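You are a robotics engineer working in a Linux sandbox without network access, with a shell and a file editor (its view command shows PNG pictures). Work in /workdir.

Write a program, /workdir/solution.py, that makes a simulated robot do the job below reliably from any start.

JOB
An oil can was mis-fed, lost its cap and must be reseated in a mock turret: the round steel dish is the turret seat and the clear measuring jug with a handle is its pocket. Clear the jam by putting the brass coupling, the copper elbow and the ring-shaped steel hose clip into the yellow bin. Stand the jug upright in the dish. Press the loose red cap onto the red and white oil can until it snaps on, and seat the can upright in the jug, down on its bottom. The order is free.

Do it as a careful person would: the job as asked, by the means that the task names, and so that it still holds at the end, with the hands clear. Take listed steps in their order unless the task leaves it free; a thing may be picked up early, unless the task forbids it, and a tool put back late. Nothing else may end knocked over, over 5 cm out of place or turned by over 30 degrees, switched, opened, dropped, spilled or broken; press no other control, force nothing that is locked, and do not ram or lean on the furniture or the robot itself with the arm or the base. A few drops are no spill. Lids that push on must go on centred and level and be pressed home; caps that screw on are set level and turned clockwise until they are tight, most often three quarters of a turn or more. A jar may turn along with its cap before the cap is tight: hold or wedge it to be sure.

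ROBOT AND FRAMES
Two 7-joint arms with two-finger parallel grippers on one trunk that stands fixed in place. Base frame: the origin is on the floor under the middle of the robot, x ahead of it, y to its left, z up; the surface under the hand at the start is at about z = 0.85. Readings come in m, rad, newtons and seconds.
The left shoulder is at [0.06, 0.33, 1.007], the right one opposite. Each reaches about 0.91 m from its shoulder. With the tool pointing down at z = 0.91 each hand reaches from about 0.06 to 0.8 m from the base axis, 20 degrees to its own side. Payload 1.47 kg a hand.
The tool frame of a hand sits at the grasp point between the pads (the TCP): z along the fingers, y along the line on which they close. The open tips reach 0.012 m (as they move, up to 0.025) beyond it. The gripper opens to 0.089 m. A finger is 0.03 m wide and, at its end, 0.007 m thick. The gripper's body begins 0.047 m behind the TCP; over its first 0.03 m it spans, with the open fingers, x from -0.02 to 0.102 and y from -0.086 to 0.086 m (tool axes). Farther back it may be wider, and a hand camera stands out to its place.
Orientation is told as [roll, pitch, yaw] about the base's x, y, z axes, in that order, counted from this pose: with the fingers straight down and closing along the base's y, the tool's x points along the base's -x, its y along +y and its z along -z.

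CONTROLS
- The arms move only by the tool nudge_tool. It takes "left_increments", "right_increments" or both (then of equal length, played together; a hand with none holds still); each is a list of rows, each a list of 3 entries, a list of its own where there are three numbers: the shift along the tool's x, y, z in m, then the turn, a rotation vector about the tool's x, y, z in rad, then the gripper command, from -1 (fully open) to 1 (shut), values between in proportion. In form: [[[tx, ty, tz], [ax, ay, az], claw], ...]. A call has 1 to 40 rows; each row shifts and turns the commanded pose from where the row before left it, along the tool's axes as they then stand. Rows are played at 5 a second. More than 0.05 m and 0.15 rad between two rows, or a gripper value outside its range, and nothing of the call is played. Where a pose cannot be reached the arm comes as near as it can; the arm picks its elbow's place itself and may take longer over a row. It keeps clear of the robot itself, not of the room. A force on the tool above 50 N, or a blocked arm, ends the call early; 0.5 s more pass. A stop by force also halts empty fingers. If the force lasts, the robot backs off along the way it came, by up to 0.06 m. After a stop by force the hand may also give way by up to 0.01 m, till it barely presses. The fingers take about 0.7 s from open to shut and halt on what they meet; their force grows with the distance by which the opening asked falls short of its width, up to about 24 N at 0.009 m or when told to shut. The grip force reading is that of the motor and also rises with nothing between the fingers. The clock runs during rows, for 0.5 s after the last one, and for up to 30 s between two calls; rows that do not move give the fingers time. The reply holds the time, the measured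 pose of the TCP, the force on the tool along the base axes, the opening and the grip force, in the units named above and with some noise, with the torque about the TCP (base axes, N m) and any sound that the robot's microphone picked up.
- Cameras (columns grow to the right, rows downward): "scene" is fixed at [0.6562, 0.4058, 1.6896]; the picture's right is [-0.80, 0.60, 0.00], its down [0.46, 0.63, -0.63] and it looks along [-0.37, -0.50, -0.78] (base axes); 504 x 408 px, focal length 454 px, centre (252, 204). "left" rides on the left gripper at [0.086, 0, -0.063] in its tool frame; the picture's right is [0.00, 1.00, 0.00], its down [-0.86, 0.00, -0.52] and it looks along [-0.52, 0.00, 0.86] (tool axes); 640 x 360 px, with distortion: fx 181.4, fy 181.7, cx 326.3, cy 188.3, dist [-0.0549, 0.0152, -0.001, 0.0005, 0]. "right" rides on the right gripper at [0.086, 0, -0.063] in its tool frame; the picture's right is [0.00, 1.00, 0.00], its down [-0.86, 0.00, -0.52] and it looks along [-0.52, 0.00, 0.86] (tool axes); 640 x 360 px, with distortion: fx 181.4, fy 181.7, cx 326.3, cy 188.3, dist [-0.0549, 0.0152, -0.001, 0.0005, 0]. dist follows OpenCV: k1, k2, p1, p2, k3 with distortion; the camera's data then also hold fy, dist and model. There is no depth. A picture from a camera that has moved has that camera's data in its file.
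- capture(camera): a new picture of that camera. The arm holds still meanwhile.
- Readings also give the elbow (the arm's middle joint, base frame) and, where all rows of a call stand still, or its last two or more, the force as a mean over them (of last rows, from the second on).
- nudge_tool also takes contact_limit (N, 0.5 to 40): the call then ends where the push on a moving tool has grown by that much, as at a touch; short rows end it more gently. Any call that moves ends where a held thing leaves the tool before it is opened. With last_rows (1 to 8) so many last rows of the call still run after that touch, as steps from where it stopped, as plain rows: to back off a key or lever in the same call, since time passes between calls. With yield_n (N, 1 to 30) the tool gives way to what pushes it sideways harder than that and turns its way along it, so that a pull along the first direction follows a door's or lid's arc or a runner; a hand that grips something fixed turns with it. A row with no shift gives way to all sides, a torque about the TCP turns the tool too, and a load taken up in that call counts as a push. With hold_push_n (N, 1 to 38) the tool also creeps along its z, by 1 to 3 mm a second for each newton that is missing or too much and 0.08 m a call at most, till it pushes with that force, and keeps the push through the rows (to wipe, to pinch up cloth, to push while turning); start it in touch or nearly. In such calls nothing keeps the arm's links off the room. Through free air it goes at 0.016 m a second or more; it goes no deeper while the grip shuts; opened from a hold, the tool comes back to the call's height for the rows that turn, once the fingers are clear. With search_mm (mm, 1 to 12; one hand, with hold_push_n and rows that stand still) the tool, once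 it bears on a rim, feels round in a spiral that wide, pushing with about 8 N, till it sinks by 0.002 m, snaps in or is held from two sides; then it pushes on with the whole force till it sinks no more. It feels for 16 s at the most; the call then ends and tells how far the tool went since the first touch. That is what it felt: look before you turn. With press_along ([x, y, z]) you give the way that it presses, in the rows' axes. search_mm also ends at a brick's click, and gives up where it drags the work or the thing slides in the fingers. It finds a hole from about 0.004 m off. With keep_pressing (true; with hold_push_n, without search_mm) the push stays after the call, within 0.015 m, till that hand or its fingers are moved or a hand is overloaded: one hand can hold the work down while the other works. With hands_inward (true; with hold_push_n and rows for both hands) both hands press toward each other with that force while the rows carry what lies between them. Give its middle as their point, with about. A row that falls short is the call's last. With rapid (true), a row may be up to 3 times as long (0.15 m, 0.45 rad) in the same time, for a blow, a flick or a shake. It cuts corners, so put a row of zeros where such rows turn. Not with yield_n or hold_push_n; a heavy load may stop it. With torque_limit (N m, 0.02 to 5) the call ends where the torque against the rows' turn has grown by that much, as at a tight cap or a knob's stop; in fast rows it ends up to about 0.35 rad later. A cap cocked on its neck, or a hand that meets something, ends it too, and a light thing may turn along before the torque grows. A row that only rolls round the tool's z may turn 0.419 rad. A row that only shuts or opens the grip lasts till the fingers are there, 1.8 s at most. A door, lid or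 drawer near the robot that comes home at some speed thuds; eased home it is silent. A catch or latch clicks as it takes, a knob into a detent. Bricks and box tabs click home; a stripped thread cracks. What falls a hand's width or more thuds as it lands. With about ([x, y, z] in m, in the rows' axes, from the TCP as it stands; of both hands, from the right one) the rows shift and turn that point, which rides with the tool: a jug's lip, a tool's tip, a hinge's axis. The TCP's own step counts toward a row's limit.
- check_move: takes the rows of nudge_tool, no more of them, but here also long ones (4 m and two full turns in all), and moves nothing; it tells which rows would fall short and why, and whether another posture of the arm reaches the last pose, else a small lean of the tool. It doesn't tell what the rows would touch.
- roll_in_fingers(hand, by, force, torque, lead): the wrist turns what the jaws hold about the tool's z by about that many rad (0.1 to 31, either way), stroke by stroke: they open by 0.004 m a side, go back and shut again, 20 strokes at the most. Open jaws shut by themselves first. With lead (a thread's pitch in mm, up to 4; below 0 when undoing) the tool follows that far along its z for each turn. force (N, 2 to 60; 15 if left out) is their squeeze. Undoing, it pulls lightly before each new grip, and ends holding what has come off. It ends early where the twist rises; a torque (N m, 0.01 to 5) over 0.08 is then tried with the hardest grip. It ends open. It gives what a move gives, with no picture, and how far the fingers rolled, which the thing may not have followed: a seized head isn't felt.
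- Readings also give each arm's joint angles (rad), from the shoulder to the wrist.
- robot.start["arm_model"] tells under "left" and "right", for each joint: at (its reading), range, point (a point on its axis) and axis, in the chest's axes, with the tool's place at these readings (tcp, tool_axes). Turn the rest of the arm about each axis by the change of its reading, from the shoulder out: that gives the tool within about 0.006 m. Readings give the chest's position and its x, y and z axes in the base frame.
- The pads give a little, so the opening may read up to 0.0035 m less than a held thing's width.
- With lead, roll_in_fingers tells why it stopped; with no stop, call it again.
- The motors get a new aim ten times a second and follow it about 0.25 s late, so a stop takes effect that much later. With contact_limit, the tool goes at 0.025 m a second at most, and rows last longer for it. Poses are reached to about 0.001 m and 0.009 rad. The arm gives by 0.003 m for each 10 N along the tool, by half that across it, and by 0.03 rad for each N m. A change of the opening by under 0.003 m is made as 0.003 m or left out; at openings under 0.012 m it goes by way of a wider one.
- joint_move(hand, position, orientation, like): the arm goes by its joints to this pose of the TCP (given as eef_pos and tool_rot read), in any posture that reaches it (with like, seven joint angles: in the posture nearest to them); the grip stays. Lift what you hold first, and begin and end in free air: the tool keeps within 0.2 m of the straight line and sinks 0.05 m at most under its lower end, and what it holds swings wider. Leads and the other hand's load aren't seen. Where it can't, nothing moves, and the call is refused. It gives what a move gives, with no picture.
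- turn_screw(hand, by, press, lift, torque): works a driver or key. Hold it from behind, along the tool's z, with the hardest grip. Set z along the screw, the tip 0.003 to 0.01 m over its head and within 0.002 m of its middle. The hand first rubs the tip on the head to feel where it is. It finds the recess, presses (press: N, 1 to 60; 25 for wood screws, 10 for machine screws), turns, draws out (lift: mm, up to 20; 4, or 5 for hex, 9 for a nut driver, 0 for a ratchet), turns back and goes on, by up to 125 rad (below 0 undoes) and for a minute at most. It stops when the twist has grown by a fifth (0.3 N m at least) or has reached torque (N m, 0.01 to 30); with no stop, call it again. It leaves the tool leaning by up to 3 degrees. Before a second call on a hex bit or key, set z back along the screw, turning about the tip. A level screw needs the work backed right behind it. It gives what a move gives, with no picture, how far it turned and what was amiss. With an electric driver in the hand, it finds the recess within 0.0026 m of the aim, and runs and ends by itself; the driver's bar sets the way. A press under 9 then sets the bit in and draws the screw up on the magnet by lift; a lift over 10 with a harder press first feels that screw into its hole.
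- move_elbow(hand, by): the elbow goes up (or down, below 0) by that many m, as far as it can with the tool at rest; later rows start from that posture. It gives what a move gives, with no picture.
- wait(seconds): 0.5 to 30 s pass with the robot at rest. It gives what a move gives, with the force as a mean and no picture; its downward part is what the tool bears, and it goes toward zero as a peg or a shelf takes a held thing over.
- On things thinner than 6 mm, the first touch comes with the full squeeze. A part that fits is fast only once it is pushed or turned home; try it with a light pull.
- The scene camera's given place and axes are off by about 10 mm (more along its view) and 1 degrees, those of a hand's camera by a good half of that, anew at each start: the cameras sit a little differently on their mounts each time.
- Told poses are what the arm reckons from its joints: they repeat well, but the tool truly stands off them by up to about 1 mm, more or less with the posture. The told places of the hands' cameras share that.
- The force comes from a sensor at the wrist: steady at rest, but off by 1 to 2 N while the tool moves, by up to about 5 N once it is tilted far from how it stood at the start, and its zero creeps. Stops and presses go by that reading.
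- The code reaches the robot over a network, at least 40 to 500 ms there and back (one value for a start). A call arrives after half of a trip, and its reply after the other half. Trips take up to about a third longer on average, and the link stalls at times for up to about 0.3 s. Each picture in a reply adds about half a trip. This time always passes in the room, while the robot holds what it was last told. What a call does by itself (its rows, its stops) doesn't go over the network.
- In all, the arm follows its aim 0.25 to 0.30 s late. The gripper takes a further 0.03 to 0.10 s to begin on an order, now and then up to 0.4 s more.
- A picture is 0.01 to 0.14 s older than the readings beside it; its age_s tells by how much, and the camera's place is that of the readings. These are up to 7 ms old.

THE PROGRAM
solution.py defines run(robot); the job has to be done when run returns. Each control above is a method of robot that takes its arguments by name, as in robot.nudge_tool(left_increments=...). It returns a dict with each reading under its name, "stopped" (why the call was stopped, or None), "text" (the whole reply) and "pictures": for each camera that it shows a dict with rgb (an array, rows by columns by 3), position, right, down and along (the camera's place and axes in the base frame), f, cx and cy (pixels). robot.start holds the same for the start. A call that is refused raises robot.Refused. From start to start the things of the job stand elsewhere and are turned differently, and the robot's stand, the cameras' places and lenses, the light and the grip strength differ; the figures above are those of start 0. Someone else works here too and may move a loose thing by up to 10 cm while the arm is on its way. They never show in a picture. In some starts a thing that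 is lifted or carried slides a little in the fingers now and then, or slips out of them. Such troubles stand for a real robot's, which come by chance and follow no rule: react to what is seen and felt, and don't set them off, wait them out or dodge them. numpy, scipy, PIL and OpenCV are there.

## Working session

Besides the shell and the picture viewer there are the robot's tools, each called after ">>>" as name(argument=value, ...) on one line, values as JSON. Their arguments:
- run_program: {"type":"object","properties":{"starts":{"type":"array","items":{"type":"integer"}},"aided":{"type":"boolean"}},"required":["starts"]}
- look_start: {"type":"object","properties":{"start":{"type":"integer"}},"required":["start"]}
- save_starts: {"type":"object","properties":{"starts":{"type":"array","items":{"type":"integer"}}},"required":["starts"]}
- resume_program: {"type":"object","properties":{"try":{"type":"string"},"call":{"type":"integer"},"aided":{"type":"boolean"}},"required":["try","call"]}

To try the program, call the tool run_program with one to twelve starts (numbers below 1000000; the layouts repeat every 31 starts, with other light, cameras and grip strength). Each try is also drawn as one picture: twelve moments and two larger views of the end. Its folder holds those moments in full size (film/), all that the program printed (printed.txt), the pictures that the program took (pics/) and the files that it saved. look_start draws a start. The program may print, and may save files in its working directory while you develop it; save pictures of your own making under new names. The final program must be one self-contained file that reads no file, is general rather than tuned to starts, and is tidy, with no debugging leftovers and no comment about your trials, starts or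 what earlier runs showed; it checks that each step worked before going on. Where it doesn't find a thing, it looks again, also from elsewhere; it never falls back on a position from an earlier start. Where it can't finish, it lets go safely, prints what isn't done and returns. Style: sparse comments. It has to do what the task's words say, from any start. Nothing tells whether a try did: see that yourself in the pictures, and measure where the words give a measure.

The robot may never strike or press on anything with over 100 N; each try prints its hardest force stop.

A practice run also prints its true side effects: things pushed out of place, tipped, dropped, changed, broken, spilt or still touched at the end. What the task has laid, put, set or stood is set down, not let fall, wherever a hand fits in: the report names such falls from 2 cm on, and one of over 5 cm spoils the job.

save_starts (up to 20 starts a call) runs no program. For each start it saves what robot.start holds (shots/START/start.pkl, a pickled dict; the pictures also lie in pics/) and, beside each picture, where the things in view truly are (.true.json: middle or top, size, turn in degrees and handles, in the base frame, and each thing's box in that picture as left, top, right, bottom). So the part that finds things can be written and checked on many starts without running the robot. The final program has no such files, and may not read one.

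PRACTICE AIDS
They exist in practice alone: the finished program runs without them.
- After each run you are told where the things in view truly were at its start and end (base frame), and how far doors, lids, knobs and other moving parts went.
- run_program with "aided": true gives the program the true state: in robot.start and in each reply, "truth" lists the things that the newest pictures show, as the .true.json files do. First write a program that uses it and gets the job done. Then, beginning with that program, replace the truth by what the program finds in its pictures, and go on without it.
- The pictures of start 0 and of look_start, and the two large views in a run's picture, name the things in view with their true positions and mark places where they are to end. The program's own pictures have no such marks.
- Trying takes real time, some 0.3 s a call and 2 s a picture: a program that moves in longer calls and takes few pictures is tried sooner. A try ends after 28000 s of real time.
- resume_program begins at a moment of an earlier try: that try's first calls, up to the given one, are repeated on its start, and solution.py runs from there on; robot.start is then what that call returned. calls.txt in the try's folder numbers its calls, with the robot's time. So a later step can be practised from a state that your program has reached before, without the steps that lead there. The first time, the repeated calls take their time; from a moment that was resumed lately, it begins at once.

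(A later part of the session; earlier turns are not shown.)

```bash
cd /workdir/dev; cat p_head.py p_arm.py
```

```text
"""Clear a jammed mock turret, stand the jug in the dish, cap the oil can and seat it in the jug.

The right arm does the work and its camera does the looking. Things are found by fitting their
known shapes to the pictures; a place is (x, y, turn), a hand pose is (x, y, z, heading, pitch, roll).
"""
from itertools import product
from types import SimpleNamespace

import cv2
import numpy as np
from scipy import fft
from scipy.ndimage import gaussian_filter, map_coordinates
from scipy.optimize import least_squares
from scipy.spatial import cKDTree
from scipy.spatial.transform import Rotation

TABLE = 0.85
DISH_FLOOR, DISH_TOP, DISH_RIM, DISH_BASE = 0.014, 0.042, 0.0745, 0.062
JUG_FLOOR, JUG_TOP, JUG_RIM, JUG_BASE = 0.004, 0.145, 0.0595, 0.0495
CAN_RADIUS, CAN_SHOULDER, CAN_TOP, CAP_HEIGHT = 0.033, 0.130, 0.162, 0.0455
BIN_LENGTH, BIN_WIDTH, BIN_TOP, BIN_FRONT, BIN_FLOOR = 0.1165, 0.074, 0.125, 0.062, 0.003
FULL_OPENING = 0.0888
UP = np.array([0, 0, 1.0, 0, 0, 0])


class Setback(Exception):
    """A step did not work and has to be tried again."""


class Slipped(Setback):
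    """The hand has lost what it held."""


def wrap(angle):
    return (angle + np.pi) % (2 * np.pi) - np.pi


def unit(angle):
    return np.stack([np.cos(angle), np.sin(angle)], -1)


def apart(a, b):
    return np.linalg.norm(np.asarray(a)[..., :2] - np.asarray(b)[..., :2], axis=-1)


def turned(points, angle):
    c, s = np.cos(angle), np.sin(angle)
    return np.asarray(points, float) @ np.array([[c, s, 0], [-s, c, 0], [0, 0, 1]])


def placed(points, place, lift=0.0):
    return turned(points, place[2]) + [place[0], place[1], TABLE + lift]


def ring(radius, z, count=48, centre=(0, 0)):
    angles = np.linspace(0, 2 * np.pi, count, endpoint=False)
    return np.column_stack([centre + radius * unit(angles), np.full(count, z)])


def block(xs, ys, zs, step=0.01):
    axes = [np.linspace(min(a), max(a), int(np.ceil(np.ptp(a) / step)) + 1) for a in (xs, ys, zs)]
    return np.stack(np.meshgrid(*axes), -1).reshape(-1, 3)


def disc(radius, z, step=0.006):
    inside = block((-radius, radius), (-radius, radius), (z, z), step)
    inside = inside[np.hypot(inside[:, 0], inside[:, 1]) < radius]
    return np.vstack([inside, ring(radius, z, int(1500 * radius))])


# ---------------------------------------------------------------- the arm

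SHOULDER = np.array([0.06, -0.33, 1.007])
CAMERA = np.array([0.086, 0, -0.063])
FLIP = np.diag([1.0, -1.0, -1.0])


def axes_of(pose):
    """Tool axes. The heading is the side that the camera is on; a pitch above 0 raises it."""
    return (Rotation.from_euler("z", pose[3]).as_matrix() @ FLIP
            @ Rotation.from_euler("XY", [pose[5], pose[4]]).as_matrix())


def bearing(point):
    return np.arctan2(point[1] - SHOULDER[1], point[0] - SHOULDER[0])


def hand_pose(point, heading, pitch=0.0, roll=0.0):
    """The heading is unwrapped into the range of the last joint."""
    return np.array([*point, bearing(point) + wrap(heading - bearing(point)), pitch, roll])


def within_reach(pose):
    fingers = axes_of(pose)[:, 2]
    wrist = pose[:3] - 0.247 * fingers - SHOULDER
    along = wrist @ fingers
    across = np.linalg.norm(wrist - along * fingers) - 0.076
    return np.hypot(along, across) < 0.632 and np.hypot(*wrist[:2]) > 0.15


def tip_depth(opening):
    """How far the fingertips reach beyond the TCP."""
    return np.sqrt(0.055 ** 2 - (opening / 2 - 0.009) ** 2) - 0.0304


def finger_points(opening):
    tip, inner = tip_depth(opening), opening / 2
    finger = np.vstack([block((-0.015, 0.015), (inner, inner + 0.007), (tip, tip - 0.012), 0.005),
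                        block((-0.016, 0.016), (inner, inner + 0.013), (tip - 0.012, tip - 0.045), 0.008)])
    return np.vstack([finger, finger * [1, -1, 1]])


def body_points(opening):
    tip, inner = tip_depth(opening), opening / 2
    links = [[x, side * (inner + 0.014 + 0.036 * t), tip - 0.045 - 0.024 * t]
             for x in (-0.012, 0, 0.012) for side in (-1, 1) for t in np.linspace(0, 1, 6)]
    return np.vstack([links,
                      block((-0.021, 0.021), (-0.055, 0.055), (-0.047, -0.08), 0.012),
                      block((-0.033, 0.033), (-0.055, 0.055), (-0.095, -0.2), 0.022),
                      block((-0.056, -0.03), (-0.02, 0.02), (-0.087, -0.122), 0.012),
                      block((0.08, 0.102), (-0.017, 0.017), (-0.072, -0.072), 0.012),
                      block((0.07, 0.11), (-0.017, 0.017), (-0.087, -0.1), 0.014),
                      block((0.04, 0.06), (0, 0), (-0.105, -0.105))])


class Arm:
    def __init__(self, robot):
        self.robot, self.reply, self.heard = robot, robot.start, ""
        self.claw, self.load = -1.0, np.zeros((0, 3))
        self.aim = self.pose

    @property
    def pose(self):
        axes = Rotation.from_euler("xyz", self.reply["right_tool_rot"]).as_matrix() @ np.diag([-1, 1, -1])
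        heading, roll, pitch = Rotation.from_matrix(FLIP @ axes).as_euler("ZXY")
        roughly = bearing(self.reply["right_eef_pos"]) - self.reply["right_joint angles"][6]
        return np.array([*self.reply["right_eef_pos"], roughly + wrap(-heading - roughly), pitch, roll])

    @property
    def opening(self):
        return self.reply["right_width"]

    @property
    def push(self):
        return self.reply["right_force"][2]

    @property
    def points(self):
        """The hand and its load, in the tool frame."""
        opening = max(self.opening, FULL_OPENING * (1 - self.claw) / 2)
        return np.vstack([finger_points(opening), body_points(opening), self.load])

    def call(self, control, **arguments):
        try:
            return getattr(self.robot, control)(**arguments)
        except self.robot.Refused as refusal:
            raise Setback(f"{control} was refused: {refusal}") from refusal

    def play(self, rows, **options):
        self.reply = self.call("nudge_tool", right_increments=rows, **options)
        self.heard += str(self.reply.get("heard", ""))
        if "left the tool" in (self.reply["stopped"] or ""):
            self.aim = self.pose
            raise Slipped("it slipped out of the fingers")
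        return not self.reply["stopped"]

    def move(self, *poses, step=0.045, **options):
        """Goes through the poses in straight lines. False if the arm was stopped on the way."""
        rows, last = [], self.aim
        for pose in poses:
            turn = np.abs(pose[3:] - last[3:]).sum()
            count = int(max(np.linalg.norm(pose[:3] - last[:3]) / step, turn / min(0.145, 4 * step))) + 1
            for following in np.linspace(last, pose, count + 1)[1:]:
                axes = axes_of(last)
                rows.append([((following[:3] - last[:3]) @ axes).tolist(),
                             Rotation.from_matrix(axes.T @ axes_of(following)).as_rotvec().tolist(), self.claw])
                last = following
        self.aim = np.array(last)
        for first in range(0, len(rows), 40):
            if not self.play(rows[first:first + 40], **options):
                self.aim = self.pose
                return False
        return True

    def go(self, *poses, step=0.045):
        """A move through free air that has to arrive."""
        arrived = self.move(*poses, step=step)
        error = self.pose - poses[-1]
        if not arrived or np.linalg.norm(error[:3]) > 0.005 or np.abs(error[3:]).max() > 0.04:
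            self.aim = self.pose
            raise Setback(self.reply["stopped"] or "the arm fell short")

    def feel(self, pose, force=3.0, step=0.005):
        """A slow move that ends at a touch. True if it touched."""
        return not self.move(pose, step=step, contact_limit=force)

    def set_opening(self, opening):
        self.claw = float(np.clip(1 - 2 * opening / FULL_OPENING, -1, 1))

    def grip(self, opening):
        self.set_opening(opening)
        self.play([[[0, 0, 0], [0, 0, 0], self.claw]] * 3)

    def weigh(self):
        self.reply = self.call("wait", seconds=0.5)
        return -self.push

    def raise_elbow(self, least=TABLE + 0.3):
        if self.reply["right_elbow"][2] < least:
            self.reply = self.call("move_elbow", hand="right", by=0.15)

    def park_left(self):
        position = np.array(self.reply["left_eef_pos"])
        shift = (np.array([0.3, 0.48, max(position[2], 1.25)]) - position) * [-1, 1, -1]
        count = int(np.linalg.norm(shift) / 0.045) + 1
        self.reply = self.call("nudge_tool", left_increments=[[(shift / count).tolist(), [0, 0, 0], -1]] * count)


# ---------------------------------------------------------------- keeping clear

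def extruded(section, xs):
    return np.array([[x, y, z] for x in np.linspace(*xs, 14) for y, z in section])


def hexagon(xs):
    angles = np.radians(np.arange(0, 360, 20))
    radii = 0.0135 / np.cos(angles % (np.pi / 3) - np.pi / 6)
    return extruded(radii[:, None] * unit(angles) + [0, 0.0135], xs)


def pipe(xs):
    return extruded(ring(0.012, 0, 18, (0, 0.0125))[:, :2], xs)


def tops_of(name):
    """Points on the upper surface of a thing, in its own frame."""
    length, width = BIN_LENGTH, BIN_WIDTH
    return np.vstack({
        "bin": lambda: [block((-length, length), (side * width, side * (width - 0.004)), [BIN_TOP], 0.004)
                        for side in (-1, 1)]
        + [block((-length, 0.02 - length), (-width, width), [BIN_TOP], 0.005),
           block((length - 0.004, length), (-width, width), [BIN_FRONT], 0.004)],
        "dish": lambda: [ring(DISH_BASE + t * (DISH_RIM - DISH_BASE), DISH_FLOOR + t * (DISH_TOP - DISH_FLOOR), 120)
                         for t in np.linspace(0, 1, 5)],
        "jug": lambda: [ring(JUG_RIM, JUG_TOP, 90), block((0.06, 0.102), (-0.012, 0.012), [JUG_TOP], 0.006),
                        block((-0.072, -0.06), (-0.015, 0.015), [JUG_TOP], 0.006)],
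        "can": lambda: [disc(CAN_RADIUS, CAN_SHOULDER + 0.005), disc(0.017, CAN_TOP)],
        "cap": lambda: [disc(CAN_RADIUS, CAP_HEIGHT)],
        "bottle": lambda: [disc(0.045, 0.17), disc(0.028, 0.225)],
        "beaker": lambda: [disc(0.04, 0.1)],
        "clip": lambda: [ring(0.0205, 0.012), block((0.02, 0.029), (-0.014, 0.014), [0.012], 0.004)],
        "coupling": lambda: [hexagon([-0.026, 0.026])],
        "elbow": lambda: [pipe([-0.008, 0.0365]), pipe([-0.008, 0.0365])[:, [1, 0, 2]]],
    }[name]())


class Obstacles:
    """Columns that stand on the table, given by their top points."""

    def __init__(self, tops):
        self.tops = tops
        columns = [tops - [0, 0, drop] for drop in np.arange(0, 0.24, 0.004)]
        self.tree = cKDTree(np.vstack([c[c[:, 2] > TABLE] for c in columns]))

    def gap(self, pose, points, enough):
        """Least distance from points of the tool frame, as a share of what is enough."""
        distances = self.tree.query(points @ axes_of(pose).T + pose[:3], distance_upper_bound=enough)[0]
        return min(distances.min() / enough, 1.0)

    def safe_heights(self, poses, points, ground, margin=0.02):
        """The least height of the TCP at each pose that keeps the points over everything and over the ground."""
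        cell, corner = 0.005, np.array([-0.2, -1.3])
        heights = np.full((300, 440), TABLE + ground, np.float32)
        np.maximum.at(heights, tuple(((self.tops[:, :2] - corner) / cell).astype(int).T), self.tops[:, 2])
        size = 2 * int(margin / cell) + 1
        heights = cv2.dilate(heights, cv2.getStructuringElement(cv2.MORPH_ELLIPSE, (size, size)))
        least = []
        for pose in poses:
            offsets = points @ axes_of(pose).T
            cells = ((offsets[:, :2] + pose[:2] - corner) / cell).astype(int)
            least.append((heights[tuple(cells.T)] - offsets[:, 2]).max() + 0.025)
        return np.array(least)

    def route(self, start, goal, points, ground):
        """A low path over everything: straight up, across, straight down."""
        best, best_cost = None, np.inf
        way = goal[:2] - start[:2]
        aside = np.array([-way[1], way[0]]) / (np.linalg.norm(way) + 1e-9)
        share = np.linspace(0, 1, int(max(np.linalg.norm(way) / 0.025, abs(goal[3] - start[3]) / 0.13)) + 2)
        for margin, bend in product((0.035, 0.02, 0.01), (0, -0.05, 0.05, -0.1, 0.1, -0.15, 0.15)):
            if 10 * (0.035 - margin) + abs(bend) + 2 * min(start[2], goal[2]) > best_cost:
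                continue
            path = start + share[:, None] * (goal - start)
            path[:, :2] += bend * np.sin(np.pi * share)[:, None] * aside
            least = self.safe_heights(path, points, ground, margin)
            steps = np.abs(np.arange(len(path))[:, None] - np.arange(len(path)))
            path[:, 2] = np.maximum(path[:, 2], (least - 0.03 * np.maximum(steps - 1, 0)).max(1))
            cost = (path[:, 2].max() + path[:, 2].mean() + 10 * (0.035 - margin) + abs(bend)
                    + sum(not within_reach(pose) for pose in path))
            if cost < best_cost:
                best, best_cost = path, cost
        return [*best, goal]
```

```bash
cd /workdir/dev; cat p_see.py
```

```text
# ---------------------------------------------------------------- seeing

# Hue, its spread and the least saturation.
COLOURS = {"red": (-2, 10, 0.25), "copper": (22, 8, 0.2), "brass": (56, 11, 0.15), "yellow": (46, 8, 0.5)}
DIRECTED = ("edge", "line")


def circle(radius):
    return radius * np.exp(2j * np.pi * np.arange(int(12000 * radius)) / int(12000 * radius))


def path(*corners):
    """A line through corners given in mm. Points of a plane are complex numbers."""
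    return np.concatenate([np.linspace(a, b, int(2 * abs(b - a)) + 1, endpoint=False)
                           for a, b in zip(corners, corners[1:])]) / 1000


def direction(line):
    return np.exp(1j * np.angle(np.gradient(line)))


def patch(colour, z, line, margin):
    """A coloured shape with an anticlockwise outline."""
    inward = 1j * margin * direction(line)
    return [(colour, z, np.concatenate([line + inward, line + 2.5 * inward]), 1.0), (colour, z, line - inward, -1.0)]


ELBOW_OUTLINE = path(36.5 - 12.5j, 36.5 + 12.5j, 12.5 + 12.5j, 12.5 + 36.5j, -12.5 + 36.5j,
                     -11 + 8j, -6 - 2j, -2 - 6j, 8 - 11j, 36.5 - 12.5j)
COUPLING_OUTLINE = path(26 - 14.5j, 26 + 14.5j, 10 + 14.5j, 9 + 11j, -9 + 11j, -10 + 14.5j, -26 + 14.5j,
                        -26 - 14.5j, -10 - 14.5j, -9 - 11j, 9 - 11j, 10 - 14.5j, 26 - 14.5j)
BIN_END, BIN_SIDE = path(-70j, 70j), path(-112, 112)
JUG_LIP = circle(JUG_RIM) * (1 + 0.2 * np.exp(-(np.angle(-circle(JUG_RIM)) / 0.3) ** 2))
HANDLE_BAR = 0.65 * circle(0.012).real + 1j * circle(0.012).imag

# What a thing looks like, as level lines: what shows there, height, line, weight.
SHAPES = {
    "cap": patch("red", 0.032, circle(CAN_RADIUS + 0.002), 0.009),
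    "bottle": patch("red", 0.13, circle(0.034), 0.011),
    "dish": [("edge", DISH_TOP, circle(DISH_RIM), 1), ("edge", 0.013, circle(0.0635), 1)],
    "bin": [*[(kind, z, BIN_SIDE + side * half, weight) for side in (-1j, 1j) for kind, z, half, weight in (
                ("edge", BIN_TOP, BIN_WIDTH, 0.5), ("edge", 0.002, 0.0705, 0.5),
                ("yellow", BIN_TOP, 0.068, 0.7), ("yellow", BIN_TOP, 0.08, -0.3))],
            ("edge", BIN_TOP, BIN_END - BIN_LENGTH, 0.5), ("edge", BIN_TOP, BIN_END + BIN_LENGTH, -0.4),
            ("edge", BIN_FRONT, BIN_END + BIN_LENGTH, 0.5), ("edge", BIN_FRONT, BIN_END - BIN_LENGTH, -0.2),
            ("yellow", BIN_TOP, BIN_END - 0.11, 0.5), ("yellow", BIN_TOP, BIN_END - 0.123, -0.3),
            ("yellow", BIN_FRONT, BIN_END + 0.11, 0.5), ("yellow", BIN_FRONT, BIN_END + 0.123, -0.3)],
    "jug": [("edge", JUG_TOP, JUG_LIP, 1.5), ("edge", 0.001, circle(JUG_BASE), 1),
            ("edge", 0.133, path(62 + 10.5j, 92 + 10.5j, 99 + 4j, 99 - 4j, 92 - 10.5j, 62 - 10.5j), 0.4),
            *[("edge", z, middle + size * HANDLE_BAR, 0.2)
              for z, middle, size in ((0.03, 0.0935, 0.85), (0.06, 0.094, 1), (0.09, 0.096, 1.05))]],
    "can": [("edge", 0.126, circle(0.032), 1.2), ("edge", 0.15, circle(0.013), 0.4), ("edge", 0.16, circle(0.008), 0.5),
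            *[("edge", z, circle(0.0335), 0.4) for z in (0.003, 0.06, 0.1)]],
    "beaker": [("edge", 0.097, circle(0.0345), 1), ("edge", 0.003, circle(0.033), 0.4)],
    "clip": [("line", 0.001, circle(0.0203), 1.2), ("line", 0.006, circle(0.0203), 1.2), ("edge", 0.001, circle(0.0235), 0.5),
             ("contrast", 0.008, path(28.5 - 12j, 28.5 + 12j), 1), ("contrast", 0.008, circle(0.04), -2.5),
             ("contrast", 0.008, circle(0.0203), 1)],
    "elbow": [("edge", 0.0125, ELBOW_OUTLINE, 1), *patch("copper", 0.0125, ELBOW_OUTLINE, 0.004)],
    "coupling": [("edge", 0.019, COUPLING_OUTLINE, 1), *patch("brass", 0.019, COUPLING_OUTLINE, 0.004)],
}
# The turns tried first, in degrees, and the finer ones added to the best.
TURNS = {"bin": (range(0, 360, 6), [*range(-4, 5), *range(176, 185)]), "jug": ([0], range(0, 360, 4)),
         "clip": ([0], range(0, 360, 10)), "elbow": (range(0, 360, 15), range(-14, 15, 2)),
         "coupling": (range(0, 180, 15), range(-14, 15, 2))}


def evened(vectors, noise):
    """Makes faint and strong features count alike, down to so many times the picture's noise."""
    energy = abs(vectors) ** 2
    vectors = vectors / np.sqrt(cv2.GaussianBlur(energy, (0, 0), 3) + noise * np.median(energy) + 1e-6)
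    return np.stack([vectors.real, vectors.imag], -1).astype(np.float32)


class View:
    """A picture of the hand camera. The mount is the error in its told place and axes, and how far colours bleed."""

    def __init__(self, picture, mount, hidden):
        self.picture, self.hidden = picture, hidden
        self.told = Rotation.from_matrix(np.array([picture[axis] for axis in ("right", "down", "along")]).T)
        rgb = picture["rgb"].astype(np.float32)
        top = rgb.max(-1)
        grey = rgb[(rgb.min(-1) > 0.65 * top) & (top > 50) & (top < 235)]
        rgb = cv2.GaussianBlur(rgb / np.median(grey / grey.mean(1, keepdims=True), 0), (0, 0), 0.7)
        hue, saturation, self.brightness = cv2.split(cv2.cvtColor(rgb, cv2.COLOR_RGB2HSV))
        self.redness = rgb[..., 0] - rgb[..., 1]
        self.fields = {name: np.exp(-(((hue - middle + 180) % 360 - 180) / spread) ** 4)
                       * np.clip((saturation - least) / 0.15, 0, 1) * np.clip(self.brightness / 20 - 1, 0, 1) * 2 - 1
                       for name, (middle, spread, least) in COLOURS.items()}
        down, right = np.gradient(rgb.mean(-1))
        (bend_down, skew), bend_right = np.gradient(down), np.gradient(right, axis=1)
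        bend = (bend_right - bend_down + 2j * skew) * np.sign(bend_right + bend_down)
        self.fields["edge"] = evened(right + 1j * down, 2)
        self.fields["line"] = evened(np.sqrt(bend * abs(bend)), 4)
        self.fields["contrast"] = np.hypot(down, right) / (np.hypot(down, right) + 0.03 * rgb.mean(-1) + 0.3)
        self.remount(mount)
        self.mask()

    def remount(self, mount):
        self.position = self.picture["position"] + self.told.apply(mount[:3])
        self.axes = (self.told * Rotation.from_rotvec(mount[3:6])).as_matrix()
        self.bleed = mount[6]

    def project(self, points):
        x, y, z = np.moveaxis((points - self.position.astype(points.dtype)) @ self.axes.astype(points.dtype), -1, 0)
        x, y = np.clip(x / np.maximum(z, 1e-3), -3, 3), np.clip(y / np.maximum(z, 1e-3), -3, 3)
        k1, k2, p1, p2 = map(float, self.picture["dist"][:4])
        r2 = x * x + y * y
        radial = 1 + k1 * r2 + k2 * r2 * r2 + 2 * p1 * y + 2 * p2 * x
        return np.stack([(x * radial + p2 * r2) * self.picture["f"] + self.picture["cx"],
                         (y * radial + p1 * r2) * self.picture["fy"] + self.picture["cy"]], -1)

    def mask(self):
        self.clear = np.zeros(self.brightness.shape, np.float32)
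        self.clear[3:-3, 3:-3] = 1
        for points in self.hidden:
            cv2.fillConvexPoly(self.clear, cv2.convexHull(self.project(points).astype(np.int32)), 0)
        self.clear = cv2.erode(self.clear, np.ones((7, 7)))

    def flat(self, kind, points):
        """A field laid out on a level grid, and its weight. Directions come as doubled angles."""
        pixels = self.project(points)
        rays = points - self.position.astype(np.float32)
        weight = cv2.remap(self.clear, pixels, None, cv2.INTER_NEAREST) * rays[..., 2] ** 2 / (rays ** 2).sum(-1)
        values = cv2.remap(self.fields[kind], pixels, None, cv2.INTER_LINEAR)
        if kind in DIRECTED:
            along_x, along_y = ((values * change).sum(-1) for change in np.gradient(pixels, axis=(0, 1)))
            values = (along_x + 1j * along_y) ** 2 / (along_x ** 2 + along_y ** 2 + 1e-9) * (values ** 2).sum(-1)
        return values * weight, weight


def fused(views, kind, xs, ys, z):
    points = np.stack(np.broadcast_arrays(xs[:, None], ys, TABLE + z), -1).astype(np.float32)
    values, weights = map(sum, zip(*(view.flat(kind, points) for view in views)))
    return values / (weights + 0.05 * len(views))


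def match(shape, views, centre, reach, cell, turns, lift=0.0):
    """How well the shape fits at each point of a grid, with the best of the turns."""
    half = int(max(abs(line).max() for _, _, line, _ in shape) / cell) + 2
    counts = np.broadcast_to(np.rint(np.divide(reach, cell)).astype(int), 2)
    xs, ys = (middle + cell * np.arange(-count - half, count + half + 1) for middle, count in zip(centre, counts))
    size = fft.next_fast_len(len(xs)), fft.next_fast_len(len(ys))
    spectra = {layer: fft.fft2(gaussian_filter(fused(views, layer[0], xs, ys, layer[1] + lift), 0.8), size)
               for layer in {layer[:2] for layer in shape}}
    scores = []
    for turn in turns:
        total = 0
        for layer, spectrum in spectra.items():
            kernel = np.zeros((2 * half + 1, 2 * half + 1), np.complex64)
            for kind, _, line, weight in (entry for entry in shape if entry[:2] == layer):
                line = line * np.exp(1j * turn) / cell
                cells = np.rint([line.real, line.imag]).astype(int) + half
                np.add.at(kernel, tuple(cells), weight / len(line) * (-direction(line) ** 2 if kind in DIRECTED else 1))
            total = total + spectrum * fft.fft2(kernel, size).conj()
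        scores.append(fft.ifft2(total).real[:2 * counts[0] + 1, :2 * counts[1] + 1])
    places = np.stack(np.broadcast_arrays(xs[half:-half, None], ys[half:-half], np.take(turns, np.argmax(scores, 0))), -1)
    return np.max(scores, 0) / sum(abs(entry[3]) for entry in shape if entry[0] != "contrast"), places


def candidates(name, views, centre, reach, lift, allowed, count=3):
    """The best fits near a point, each as (score, place)."""
    rough, fine = (np.radians(turns) for turns in TURNS.get(name, ([0], [0])))
    cell = 0.002 if name == "bin" else 0.001
    scores, places = match(SHAPES[name], views, centre, reach, 2 * cell, rough, lift)
    scores[~allowed(places)] = -1
    found = []
    while len(found) < count and scores.max() > 0:
        seed = places[np.unravel_index(scores.argmax(), scores.shape)]
        scores[apart(places, seed) < 0.025] = -1
        close_scores, close = match(SHAPES[name], views, seed[:2], 6 * cell, cell, seed[2] + fine, lift)
        best = np.unravel_index(close_scores.argmax(), close_scores.shape)
        weights = np.maximum(close_scores - 0.9 * close_scores[best], 0) + 1e-9
        middle = np.average(close[..., :2].reshape(-1, 2), 0, weights.ravel())
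        found.append((close_scores[best], np.array([*middle, close[best][2]])))
    return found


def hand_outline(pose, opening, load):
    """Convex pieces of the hand and its load, which hide what is behind them."""
    tip, inner = tip_depth(opening), opening / 2
    pieces = [block((-0.021, 0.021), (-0.055, 0.055), (-0.045, -0.05), 0.02), load]
    for side in (-1, 1):
        link = block((-0.014, 0.014), (inner + 0.002, inner + 0.011), (tip - 0.042, tip - 0.06), 0.02)
        pieces += [block((-0.015, 0.015), (side * inner, side * (inner + 0.008)), (tip, tip - 0.06), 0.03),
                   np.vstack([link, link + [0, 0.03, -0.033]]) * [1, side, 1]]
    return [piece @ axes_of(pose).T + pose[:3] for piece in pieces if len(piece)]


CAP_SURFACE = np.vstack([ring(CAN_RADIUS, 0, 72)] + [
    ring(CAN_RADIUS + 0.0045 * (np.cos(t) - 1), CAP_HEIGHT + 0.0045 * (np.sin(t) - 1), 72) for t in np.linspace(0, np.pi / 2, 5)])
COMPASS = unit(np.radians(np.arange(0, 360, 10)))


def cap_extents(view, base):
    """How far the cap should reach in the picture, in each direction of the compass."""
    return (view.project(CAP_SURFACE + base) @ COMPASS.T).max(0) + view.bleed


def cap_edges(view, base, reach, in_hand):
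    """How far it does reach, and in which directions that is plain to see."""
    pixels = view.project(CAP_SURFACE + base)
    expected = pixels[(pixels @ COMPASS.T).argmax(0)]
    steps = np.arange(-reach, reach + 0.01, 0.25)
    redness = map_coordinates(view.redness, (expected + steps[:, None, None] * COMPASS).T[::-1], order=1)
    falls = redness[:, :-4] - redness[:, 4:]
    weights = np.maximum(falls - 0.6 * falls.max(1, keepdims=True), 0) + 1e-9
    edges = expected + (weights @ steps[2:-2] / weights.sum(1))[:, None] * COMPASS
    # In the hand its top is seen too flatly to look red. Elsewhere, dark fingers may hide a part.
    plain = COMPASS[:, 1] < 0.3 if in_hand else map_coordinates(view.brightness, (edges + 3 * COMPASS).T[::-1], order=1) > 45
    inside = ((edges > 8) & (edges < np.array(view.redness.shape[::-1]) - 8)).all(1)
    return (edges * COMPASS).sum(1), (falls.max(1) > 5) & plain & inside


def fit_outlines(guess, spread, sightings, in_hand=False):
    """Fits unknowns to the cap's outline; sightings(unknowns) gives pairs of a view and the cap's base.

    Returns them with the number of edge points that agree.
    """
    unknowns = guess = np.array(guess, float)
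    for reach in (14, 10, 6, 4, 4):
        edges = [cap_edges(view, base, reach, in_hand) for view, base in sightings(unknowns)]

        def misfit(values):
            errors = [(cap_extents(*pair) - extents)[plain] for pair, (extents, plain) in zip(sightings(values), edges)]
            return np.concatenate([(values - guess) / spread, *errors])
        result = least_squares(misfit, unknowns, loss="cauchy", f_scale=reach / 12, x_scale=spread)
        unknowns = result.x
    return unknowns, int((np.abs(result.fun[len(guess):]) < 0.8).sum())


def fit_cap(view, base, free=3, in_hand=False):
    """Where the cap's base is. Only so many of x, y and z are free."""
    def whole(values):
        return np.concatenate([values, base[free:]])
    values, agreeing = fit_outlines(base[:free], np.full(free, 0.01), lambda values: [(view, whole(values))], in_hand)
    return whole(values), agreeing


def fit_mount(groups):
    """The camera's mount, from groups of views in each of which the cap stood at one place."""
    def sightings(unknowns):
        for (views, _), place in zip(groups, unknowns[7:].reshape(-1, 2)):
            for view in views:
                view.remount(unknowns)
                yield view, np.array([*place, TABLE])
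    places = np.concatenate([place[:2] for _, place in groups])
    spread = np.array([0.02] * 3 + [0.03] * 3 + [1.0] + [0.05] * len(places))
    unknowns, agreeing = fit_outlines([0, 0, 0, 0, 0, 0, -1, *places], spread, lambda values: list(sightings(values)))
    return unknowns[:7], agreeing
```

```bash
cd /workdir/dev; cat p_scene.py
```

```text
# ---------------------------------------------------------------- where things are

PARTS = ("clip", "elbow", "coupling")
BENCH, BENCH_REACH = (0.53, -0.17), (0.32, 0.55)
JAM_REACH = 0.36
# The least score of a thing that is in plain view. A survey takes them in this order.
LEAST = {"dish": 0.65, "bin": 0.4, "cap": 0.55, "can": 0.5, "jug": 0.45, "bottle": 0.5, "beaker": 0.7,
         "elbow": 0.42, "coupling": 0.36, "clip": 0.62}
FOOTPRINTS = {"cap": 0.045, "can": 0.065, "jug": 0.06, "bottle": 0.045, "beaker": 0.045}


class Places(dict):
    def __missing__(self, name):
        raise Setback(f"the {name} has to be found again")


class Scene:
    def __init__(self):
        self.mount = np.zeros(7)
        self.places, self.doubts = Places(), []
        self.wanted = list(LEAST)
        self.red_tops = np.array([[0, 0, TABLE + 0.01]])

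    @property
    def capped(self):
        return "can" not in self.wanted

    @property
    def jam(self):
        """The parts that lie in the dish."""
        return [name for name in PARTS if name in self.places and self.in_dish(self.places[name])]

    def in_dish(self, places, within=DISH_BASE):
        return apart(places, self.places.get("dish", [np.inf, 0])) < within

    def in_bin(self, places, margin=0.0):
        place = self.places.get("bin", np.array([9.0, 0, 0]))
        local = np.abs((places[..., :2] - place[:2]) @ unit(place[2] + np.array([0, np.pi / 2])).T)
        return (local < np.array([BIN_LENGTH, BIN_WIDTH]) + margin).all(-1)

    def support(self, name, place):
        """How high above the table a thing stands at that place."""
        height = DISH_FLOOR if name != "dish" and self.in_dish(place) else 0.0
        if name == "cap" and self.capped:
            return height + CAN_SHOULDER + (JUG_FLOOR if height else 0)
        return height

    def base(self, name):
        return placed([0, 0, 0], self.places[name], self.support(name, self.places[name]))

    def tops(self, name):
        return turned(tops_of(name), self.places[name][2]) + self.base(name)

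    def obstacles(self, without=()):
        return Obstacles(np.vstack([self.red_tops] + [self.tops(name) for name in self.places if name not in without]))

    def find(self, name, views, centre, reach, allowed, least):
        """The places on the table or in the dish where a thing fits well enough, each as (score, place)."""
        def on_table(places):
            return allowed(places) & ((name == "dish") | ~self.in_dish(places))
        fits = candidates(name, views, centre, reach, self.support(name, [0, 0]), on_table)
        dish = self.places.get("dish")
        room = self.jam in ([], ["clip"]) if name == "clip" else name in (*PARTS, "jug", "cap")
        if room and dish is not None and apart(dish, centre) < np.max(reach) + DISH_BASE:
            fits += candidates(name, views, dish[:2], DISH_BASE, self.support(name, dish), self.in_dish, 2)
        return [fit for fit in fits if fit[0] > least]

    def take_stock(self, views, names=None):
        """Finds everything anew. A place that has led to nothing before counts for less."""
        self.places.clear()
        for name in names or self.wanted:
            def free(places):
                near = self.in_dish(places, JAM_REACH) | (name not in PARTS)
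                clear = [apart(places, self.places[other]) > size for other, size in FOOTPRINTS.items() if other in self.places]
                return np.all([near, ~self.in_bin(places), *clear], 0)

            def trust(fit):
                return fit[0] * 0.6 ** sum(other == name and apart(place, fit[1]) < 0.025 for other, place in self.doubts)
            fits = self.find(name, views, BENCH, BENCH_REACH, free, 0.6 * LEAST[name])
            if fits:
                self.places[name] = max(fits, key=trust)[1]
        xs, ys = (np.arange(middle - 0.15 - reach, middle + 0.15 + reach, 0.008) for middle, reach in zip(BENCH, BENCH_REACH))
        rows, columns = np.nonzero(fused(views, "red", xs, ys, BIN_TOP - 0.01) > 0.3)
        tops = np.column_stack([xs[rows], ys[columns], np.full(len(rows), TABLE + BIN_TOP)])
        self.red_tops = np.vstack([self.red_tops[:1], tops[~self.in_bin(tops, 0.01)]])

    def spot(self, name, view):
        """Where one picture shows a thing, near where it was; None if it does not."""
        def free(places):
            return ~self.in_bin(places) | (name == "bin")
        fits = self.find(name, [view], self.places[name][:2], 0.13, free, LEAST[name])
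        return max(fits, key=lambda fit: fit[0], default=(0, None))[1]

    def update(self, name, view):
        """Takes a thing's place from the picture, and with it the dish and the parts beside it.

        Returns how far it has moved, or None if it is not seen.
        """
        old = self.places[name]
        beside = [other for other in ("dish", *PARTS) if other in self.places and other != name
                  and name in (*PARTS, "jug", "dish") and apart(self.places[other], old) < DISH_RIM + 0.01]
        for other in beside:
            place = self.spot(other, view)
            if place is not None:
                self.places[other] = place
        place = self.spot(name, view)
        if place is None:
            return None
        if name == "jug" and apart(place, old) < 0.006:
            place[2] = old[2]
        self.places[name] = place
        if name == "cap":
            base, agreeing = fit_cap(view, self.base(name), 2)
            if agreeing > 12:
                place[:2] = base[:2]
        return apart(place, old)

    def doubt(self, name):
        self.doubts.append((name, self.places[name]))

    def shows_in_bin(self, name, view):
        fits = candidates(name, [view], self.places["bin"][:2], BIN_LENGTH, BIN_FLOOR, lambda places: self.in_bin(places, -0.015))
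        return any(score > 0.85 * LEAST[name] for score, _ in fits)
```

```bash
cd /workdir/dev; cat p_job.py
```

```text
# ---------------------------------------------------------------- the job

# x, y, heading and pitch in degrees.
SURVEY = [(0.42, -0.40, 130, 0), (0.42, -0.12, 175, 0), (0.42, 0.10, 180, 0), (0.42, 0.10, 90, 0),
          (0.55, -0.10, 10, 20), (0.60, -0.36, 0, 20), (0.48, -0.36, -90, 10)]
PITCHES = np.radians([0, 12, 24, 36, 48])
HEADINGS = np.radians(np.arange(0, 360, 15))
MOVED = 0.012
TRIES = 9

# Grips in a part's own frame: middle, direction of closing, width of the part, opening before, cost.
GRIPS = {
    "coupling": [((0, 0), np.pi / 2, 0.031, 0.041, 0), ((0, 0), 0, 0.052, 0.064, 0.5)],
    "elbow": [((0.030, 0), np.pi / 2, 0.025, 0.035, 0), ((0, 0.030), 0, 0.025, 0.035, 0),
              ((0.012, 0.006), 0, 0.048, 0.061, 0.3), ((0.006, 0.012), np.pi / 2, 0.048, 0.061, 0.3)],
    "clip": [*[((0, 0), angle, 0.041, 0.056, 0) for angle in np.radians([75, 90, 105])],
             *[(0.005 * unit(angle), angle, 0.049, 0.064, 0.4) for angle in np.radians(range(-60, 61, 15))],
             *[(0.0164 * unit(angle), angle, 0.008, 0.026, 0.6) for angle in np.radians(range(60, 301, 15))]],
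}


class Job:
    def __init__(self, robot):
        self.arm = Arm(robot)
        self.scene = Scene()
        self.held = self.sought = self.chosen = None
        self.surveys = 0
        self.slots, self.failed, self.lost_over_bin = [], [], set()

    # ---- getting about

    def choose(self, options, without, rise=0.1, room=0.025):
        """The best of (pose, opening, cost, ...): in reach, clear of things, and little turning."""
        obstacles = self.scene.obstacles(without)
        best, best_cost = None, np.inf
        for option in sorted(options, key=lambda option: option[2]):
            pose, opening, cost = option[:3]
            twist = abs(pose[3] - bearing(pose))
            cost += abs(pose[4]) + 0.03 * abs(pose[3] - self.arm.aim[3]) + 4 * max(twist - 2.4, 0)
            cost += 0.8 * sum(apart(pose, other) < 0.015 and np.abs(pose - other)[3:].max() < 0.3 for other in self.failed)
            if cost > best_cost or twist > 2.8 or not (within_reach(pose) and within_reach(pose + rise * UP)):
                continue
            gap = obstacles.gap(pose, np.vstack([finger_points(opening), self.arm.load]), 0.008)
            cost += (8 if self.held else 3) * (1 - gap) ** 2
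            gap = obstacles.gap(pose, body_points(opening), room)
            cost += 5 * (1 - gap) ** 2 + 30 * max(0.25 - gap, 0)
            if cost < best_cost:
                best, best_cost = option, cost
        if best is None:
            raise Setback("it is out of reach")
        self.chosen = best[0]
        return best

    def holds(self, name):
        return self.held is not None and self.held.name == name

    @property
    def ground(self):
        """The height over which the hand and its load keep, wherever they go."""
        return DISH_TOP if self.holds("jug") else 0.085

    def travel(self, goal):
        start, step = self.arm.aim, 0.03 if self.held else 0.045
        if apart(goal, start) < 0.012 and np.abs(goal[3:] - start[3:]).max() < 0.15:
            return self.arm.go(goal, step=step)
        self.arm.raise_elbow()
        ground = CAN_TOP if not self.held and apart(goal, start) > 0.12 else self.ground
        self.arm.go(*self.scene.obstacles().route(start, goal, self.arm.points, ground), step=step)

    def raised(self, pose):
        """The pose, lifted as far as it takes to stand over everything."""
        least = self.scene.obstacles().safe_heights([pose], self.arm.points, self.ground)[0]
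        return pose + max(least - pose[2], 0) * UP

    def rise(self):
        goal = self.raised(self.arm.aim)
        if goal[2] > self.arm.aim[2]:
            self.arm.move(goal, step=0.025)

    def look(self):
        """The hand and its load are masked, but not the clear jug; so is the can, whose top looks like the clip."""
        hidden = hand_outline(self.arm.pose, self.arm.opening, [] if self.holds("jug") else self.arm.load)
        if self.sought == "clip" and "can" in self.scene.places:
            hidden.append(np.vstack([self.scene.tops("can"), ring(CAN_RADIUS, 0) + self.scene.base("can")]))
        return View(self.arm.call("capture", camera="right")["pictures"]["right"], self.scene.mount, hidden)

    def overlook(self, name, pose):
        """A pose turned like the given one from which the camera looks almost straight down on a thing."""
        tops = self.scene.tops(name)
        top = np.array([*self.scene.places[name][:2], tops[:, 2].max()])
        slant = np.clip(pose[4], 0.2, 0.45)
        for distance in np.arange(0.11 + apart(tops, top).max(), 0.4, 0.03):
            offset = axes_of(pose) @ (CAMERA + distance * np.array([-np.sin(slant), 0, np.cos(slant)]))
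            over = np.array([*(top - offset), *pose[3:]])
            if self.raised(over)[2] < over[2] + 0.03:
                break
        choices = [self.raised(pose + share * (over - pose)) for share in (1, 0.5, 0)]
        return next(filter(within_reach, choices), choices[-1])

    def approach(self, name, plan, hover=None):
        """Goes to where a thing can be seen from, until it is where it was thought to be, and plans from there."""
        self.sought, missed = name, False
        for _ in range(5):
            pose, opening = plan()[:2]
            if not self.held:
                self.arm.set_opening(opening)
            if missed:
                pose = pose - np.copysign(0.9, pose[3] - bearing(pose)) * np.eye(6)[3]
            self.travel(self.raised(pose + hover * UP) if hover and not missed else self.overlook(name, pose))
            moved = self.scene.update(name, self.look())
            if moved is None and missed:
                break
            if moved is not None and moved < MOVED:
                return plan()
            missed = moved is None
        self.scene.doubt(name)
        del self.scene.places[name]
        raise Setback(f"the {name} is not where it was seen")

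    # ---- looking round

    def survey(self):
        """Looks over the bench, from somewhere else each time."""
        self.sought = None
        self.arm.set_opening(0.02)
        shift, turn = 0.04 * min(self.surveys, 1) * unit(2.4 * self.surveys), -15 * (self.surveys % 3)
        self.surveys += 1
        views = []
        for x, y, heading, pitch in SURVEY:
            pose = hand_pose((x + shift[0], y + shift[1], TABLE + 0.3), np.radians(heading + turn), np.radians(pitch))
            if self.arm.move(self.arm.aim + max(pose[2] - self.arm.aim[2], 0) * UP, pose):
                self.arm.aim = self.arm.pose
                views.append(self.look())
        if not views:
            raise Setback("the hand could not look round")
        return views

    def calibrate(self, groups):
        """Fits the camera's mount to pictures of the cap, and reads the survey again with it."""
        mount, agreeing = fit_mount(groups)
        views = [view for group, _ in groups for view in group]
        if agreeing > 10 * len(views):
            self.scene.mount = mount
        for view in views:
            view.remount(self.scene.mount)
            view.mask()
        if agreeing <= 10 * len(views):
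            raise Setback("the pictures of the cap do not agree")

    def get_bearings(self):
        self.arm.park_left()
        self.arm.raise_elbow(np.inf)
        views = self.survey()
        self.scene.take_stock(views, ["cap"])
        self.need("cap", again=False)
        groups = [(list(views), self.scene.places["cap"])]
        self.calibrate(groups)
        self.scene.take_stock(views)
        self.need("cap", again=False)
        for count in range(4):
            base = self.scene.base("cap")
            self.travel(self.overlook("cap", hand_pose(base, bearing(base) + (-1) ** (count + 1) * np.pi / 2)))
            view = self.look()
            moved = self.scene.update("cap", view)
            if moved is None:
                raise Setback("the cap is not where it was seen")
            if moved > 0.02:
                groups.append(([], self.scene.places["cap"]))
            groups[-1][0].append(view)
            if count and moved <= 0.02:
                break
        self.calibrate(groups)
        cap = self.scene.places["cap"]
        self.scene.take_stock(views)
        self.scene.places["cap"] = cap

    def need(self, *names, again=True):
        """Looks round again unless all of them are in the hand or at a known place."""
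        missing = [name for name in names if name not in self.scene.places and not self.holds(name)]
        if missing and not again:
            raise Setback(f"the {missing[0]} is nowhere to be seen")
        if missing:
            self.put_back()
            self.scene.take_stock(self.survey())
            self.need(*names, again=False)

    # ---- taking and letting go

    def grasp(self, name, pose, opening, widths):
        self.arm.set_opening(opening)
        self.travel(pose + max(0.06, TABLE + 0.135 - pose[2]) * UP)
        for above in (0.04, 0.0):
            touched = self.arm.feel(pose + above * UP)
            place = self.scene.spot(name, self.look())
            if place is not None and apart(place, self.scene.places[name]) > 2 * MOVED:
                self.scene.places[name] = place
                raise Setback(f"the {name} has moved")
            if touched and self.arm.pose[2] > pose[2] + 0.004:
                raise Setback("the fingers met something on the way down")
        if touched:
            self.arm.move(self.arm.aim + 0.002 * UP)
        self.arm.grip(0)
        if not widths[0] < self.arm.opening < widths[1]:
            if self.arm.opening < 0.001:
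                self.scene.doubt(name)
            self.arm.grip(opening)
            raise Setback("the grip missed")
        self.take(name)

    def take(self, name):
        """Notes that the hand now holds the thing, and how."""
        pose, base, points = self.arm.pose, self.scene.base(name), self.scene.tops(name)
        place = self.scene.places.pop(name)
        if name == "jug":
            handle = block((0.08, 0.102), (-0.012, 0.012), (0.035, JUG_TOP))
            points = base + turned(np.vstack([ring(JUG_BASE, 0), ring(JUG_RIM, 0.1), ring(JUG_RIM, JUG_TOP), handle]), place[2])
        elif name == "cap":
            base = base - [0, 0, CAN_SHOULDER * self.scene.capped]
            points = np.vstack([ring(CAN_RADIUS, z) + base for z in np.linspace(0, points[0, 2] - base[2], 4)])
        else:
            points = points - [0, 0, 0.005]
        self.arm.load = (points - pose[:3]) @ axes_of(pose)
        self.held = SimpleNamespace(name=name, place=place, pose=pose, base=base, width=self.arm.opening)

    def check_hold(self):
        if self.arm.opening < 0.6 * self.held.width:
            raise Slipped("it slipped out of the fingers")

    def lift(self, empty, weight):
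        """Lifts what was gripped a little, and tells whether the hand bears at least that weight."""
        self.arm.go(self.arm.aim + 0.02 * UP, step=0.01)
        return self.arm.weigh() - empty > weight

    def let_go(self, place):
        self.scene.places[self.held.name] = np.array(place)
        self.held, self.arm.load = None, np.zeros((0, 3))

    def release(self, place, room=0.008):
        self.arm.grip(self.held.width + room)
        self.let_go(place)
        self.rise()

    def put_back(self):
        """Sets down what the hand holds where it came from."""
        if self.held:
            self.travel(self.held.pose + 0.05 * UP)
            self.arm.feel(self.held.pose - 0.006 * UP)
            self.release(self.held.place, 0.014)

    def plan_set_down(self, name, height, without, rise):
        """Puts the base of the held thing at that height over the middle of another."""
        centre, held, options = self.scene.base(name) + [0, 0, height], self.held, []
        for turn in HEADINGS:
            point = centre + turned(held.pose[:3] - held.base, turn)
            options.append((hand_pose(point, held.pose[3] + turn, *held.pose[4:]), held.width + 0.008, -held.pose[4], turn))
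        return self.choose(options, without, rise)

    def set_down(self, pose, above, force, too_high):
        """Lowers the held thing until it stands."""
        self.travel(pose + above * UP)
        touched = self.arm.feel(pose - 0.01 * UP, force)
        if self.arm.pose[2] > pose[2] + too_high:
            raise Setback("it met something on the way down")
        return touched

    # ---- the parts

    def plan_part(self, name):
        place, floor, options = self.scene.places[name], self.scene.base(name)[2], []
        for (middle, closing, width, opening, cost), side, pitch in product(GRIPS[name], (-1, 1), PITCHES):
            heading = place[2] + closing + side * np.pi / 2
            # A leaning hand grips with the low corners of its fingertips, which also fit best into the clip.
            tips = placed([*middle, 0], place) + [*0.0135 * pitch * unit(heading), 0]
            tips[2] = floor + (0.0015 if name == "clip" else 0.005) + 0.015 * np.sin(pitch)
            pose = hand_pose(tips, heading, pitch)
            pose[:3] -= tip_depth(width) * axes_of(pose)[:, 2]
            options.append((pose, opening, cost + (width < 0.01 and pitch < 0.4), width))
        return self.choose(options, [name], rise=0.16)

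    def plan_slot(self):
        """A free spot on the bin's floor. The hand leans so that its camera stays over the wall."""
        place, options = self.scene.places["bin"], []
        for along, across, side, skew, pitch in product(
                (0.03, 0.04, 0.05, 0.06), (0.025, 0.038), (-1, 1), np.radians([-30, -15, 0, 15, 30]), np.radians([13, 18])):
            spot = np.array([along, side * across])
            pose = hand_pose(placed([*spot, BIN_FLOOR + 0.01], place), place[2] + side * (np.pi / 2 + skew), pitch)
            pose[:3] -= tip_depth(self.held.width) * axes_of(pose)[:, 2]
            crowding = sum(height * max(1 - apart(spot, taken) / 0.06, 0) for taken, height in self.slots)
            options.append((pose, self.held.width + 0.008, 120 * crowding + 30 * max(0.05 - along, 0), spot))
        return self.choose(options, [], rise=0.16, room=0.014)

    def fell_in_bin(self, name):
        if name not in self.lost_over_bin:
            return False
        base = self.scene.base("bin")
        self.travel(self.overlook("bin", hand_pose(base, bearing(base))))
        return self.scene.shows_in_bin(name, self.look())

    def clear(self, name):
        self.need("bin")
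        if self.held or not self.fell_in_bin(name):
            self.need(name, "bin")
            self.move_to_bin(name)
        self.scene.places.pop(name, None)
        self.scene.wanted.remove(name)

    def move_to_bin(self, name):
        if not self.held:
            pose, opening, _, width = self.approach(name, lambda: self.plan_part(name))
            self.grasp(name, pose, opening, (max(width - 0.009, 0.001), width + 0.009))
            self.lost_over_bin.discard(name)
        pose, _, _, spot = self.approach("bin", self.plan_slot, hover=0.16)
        self.set_down(pose, 0.135, 2.5, 0.03)
        self.check_hold()
        self.release([*self.arm.pose[:2], 0])
        self.travel(self.raised(pose + 0.16 * UP))
        self.scene.update("bin", self.look())
        if not self.scene.in_bin(self.scene.places[name], -0.005):
            raise Setback("the bin had moved")
        self.slots.append((spot, tops_of(name)[:, 2].max()))

    # ---- the jug

    def plan_jug_grip(self):
        place, base, options = self.scene.places["jug"], self.scene.base("jug"), []
        slope = (JUG_RIM - JUG_BASE) / JUG_TOP
        for around, side, pitch in product(np.radians([-120, -105, -90, -75, -60, 60, 75, 90, 105, 120]), (-1, 1), PITCHES):
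            point = base + [*(JUG_RIM - 0.002) * unit(place[2] + around), JUG_TOP - 0.008]
            pose = hand_pose(point, place[2] + around + side * np.pi / 2, pitch, side * slope)
            options.append((pose, 0.04, 0.3 * abs(abs(around) - np.pi / 2)))
        return self.choose(options, ["jug"])

    def jug_stands(self):
        return "jug" in self.scene.places and self.scene.in_dish(self.scene.places["jug"], 0.016)

    def stand_jug(self):
        self.need("jug", "dish")
        if self.scene.jam:
            raise Setback("the dish is not empty")
        if not self.held:
            pose, opening, _ = self.approach("jug", self.plan_jug_grip)
            if self.jug_stands():
                return
            empty = self.arm.weigh()
            self.grasp("jug", pose, opening, (-1, 0.012))
            if not self.lift(empty, 0.7):
                self.release(self.held.place, 0.034)
                raise Setback("the jug did not come along")
        pose, _, _, turn = self.approach("dish", lambda: self.plan_set_down("dish", DISH_FLOOR, ["dish"], 0.06), hover=0.055)
        if not self.set_down(pose, 0.045, 3, 0.012):
            raise Setback("the jug did not meet the dish's floor")
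        self.release([*self.scene.places["dish"][:2], self.held.place[2] + turn], 0.024)
        self.approach("jug", lambda: (self.arm.aim, 0.03))
        if not self.jug_stands():
            raise Setback("the jug does not stand in the dish")

    # ---- the can

    def plan_cap_grip(self):
        goal = self.scene.base("jug" if self.scene.capped else "can") + [0, 0, CAN_TOP + 0.07]
        least = next((pitch for pitch in PITCHES if within_reach(hand_pose(goal, bearing(goal) + 0.4, pitch))), PITCHES[-1])
        options = []
        for heading, pitch in product(HEADINGS, PITCHES[PITCHES >= least]):
            height = tip_depth(2 * CAN_RADIUS) * np.cos(pitch) + 0.015 * np.sin(pitch) + 0.005
            options.append((hand_pose(self.scene.base("cap") + [0, 0, height], heading, pitch), 0.085, 2 * pitch))
        return self.choose(options, ["cap"])

    def pick_cap(self):
        pose, opening, _ = self.approach("cap", self.plan_cap_grip)
        self.grasp("cap", pose, opening, (0.058, 0.07))

    def measure_cap(self):
        """Sees how the cap sits in the fingers."""
        held, pose = self.held, self.arm.pose
        turn = pose[3] - held.pose[3]
        base, agreeing = fit_cap(self.look(), pose[:3] + turned(held.base - held.pose[:3], turn), in_hand=True)
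        if agreeing >= 10:
            held.base = held.pose[:3] + turned(base - pose[:3], -turn)

    def press_cap(self, pose):
        self.arm.heard = ""
        resting = self.arm.weigh()
        if not self.set_down(pose, 0.042, 3, 0.006):
            raise Setback("the cap did not meet the can")
        for _ in range(10):
            if "snap" in self.arm.heard or self.arm.push + resting > 30:
                break
            self.arm.move(self.arm.aim - 0.003 * UP, step=0.0016)
        self.arm.move(self.arm.pose)
        return resting

    def cap_can(self):
        self.need("cap", "can")
        if not self.held:
            self.pick_cap()

        def plan():
            return self.plan_set_down("can", CAN_SHOULDER, ["can"], 0.07)
        self.approach("can", plan)
        self.measure_cap()
        pose = plan()[0]
        self.travel(pose + 0.042 * UP)
        empty = self.press_cap(pose)
        pressed = self.arm.pose
        if not self.lift(empty, 1.3):
            raise Setback("the cap did not snap on")
        self.arm.feel(pressed, 2)
        self.scene.wanted.remove("can")
        self.scene.places["cap"] = self.scene.places.pop("can")
        self.take("cap")

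    def can_is_seated(self):
        self.approach("cap", lambda: (self.arm.aim, self.arm.opening))
        expected = self.scene.base("cap")
        base, _ = fit_cap(self.look(), expected)
        return self.jug_stands() and apart(base, self.scene.places["jug"]) < 0.03 and abs(base[2] - expected[2]) < 0.01

    def seat_can(self):
        self.need("cap", "jug", "dish")
        if not self.jug_stands():
            if not self.holds("jug"):
                self.put_back()
            self.stand_jug()
        if not self.held:
            if self.can_is_seated():
                return
            self.pick_cap()
        pose = self.approach("jug", lambda: self.plan_set_down("jug", JUG_FLOOR, ["jug", "dish"], 0.17))[0]
        if not self.jug_stands():
            raise Setback("the jug is out of the dish")
        if not self.set_down(pose, 0.16, 4, 0.006):
            raise Setback("the can did not meet the jug's bottom")
        self.check_hold()
        self.release(self.scene.places["jug"], 0.01)
        if not self.can_is_seated():
            raise Setback("the can is not seated")

    # ---- the whole

    def note_slip(self):
        if self.held:
            name, below = self.held.name, self.arm.pose
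            if self.scene.in_bin(below, 0.03):
                self.lost_over_bin.add(name)
            self.let_go([*below[:2], self.held.place[2]])

    def attempt(self, step, *arguments, tries=TRIES):
        """Tries a step until it works: with another pose each time, and now and then with a new grip or a new survey."""
        for count in range(tries):
            self.chosen = None
            try:
                if count:
                    self.rise()
                if count and count % 2 == 0:
                    self.put_back()
                if count and count % 3 == 0:
                    self.scene.places.pop(self.sought, None)
                step(*arguments)
                return True
            except Setback as setback:
                print(" ".join([step.__name__, *arguments]).replace("_", " ") + f": {setback}")
                if self.chosen is not None:
                    self.failed.append(self.chosen)
                if isinstance(setback, Slipped):
                    self.note_slip()
        return False

    def stand_clear(self):
        self.rise()
        self.put_back()
        self.arm.move(self.arm.aim + max(TABLE + 0.32 - self.arm.aim[2], 0) * UP)

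    def finish(self, step, *arguments, tries=TRIES):
        """Does a step, or else lets go and moves clear."""
        done = self.attempt(step, *arguments, tries=tries)
        if not done:
            self.attempt(self.stand_clear, tries=2)
        return done

    def run(self):
        self.finish(self.get_bearings, tries=3)
        for name in PARTS * 2:
            if name in self.scene.wanted:
                self.finish(self.clear, name, tries=6)
        stands = self.finish(self.stand_jug)
        capped = self.finish(self.cap_can)
        seated = stands and capped and self.finish(self.seat_can)
        self.attempt(self.stand_clear, tries=2)
        undone = [f"the {name} is not in the bin" for name in PARTS if name in self.scene.wanted]
        undone += [lack for done, lack in ((stands, "the jug does not stand in the dish"), (capped, "the cap is not on the can"),
                                           (seated, "the can is not seated in the jug")) if not done]
        print("Not done: " + "; ".join(undone) + "." if undone else "Done.")


def run(robot):
    Job(robot).run()
```

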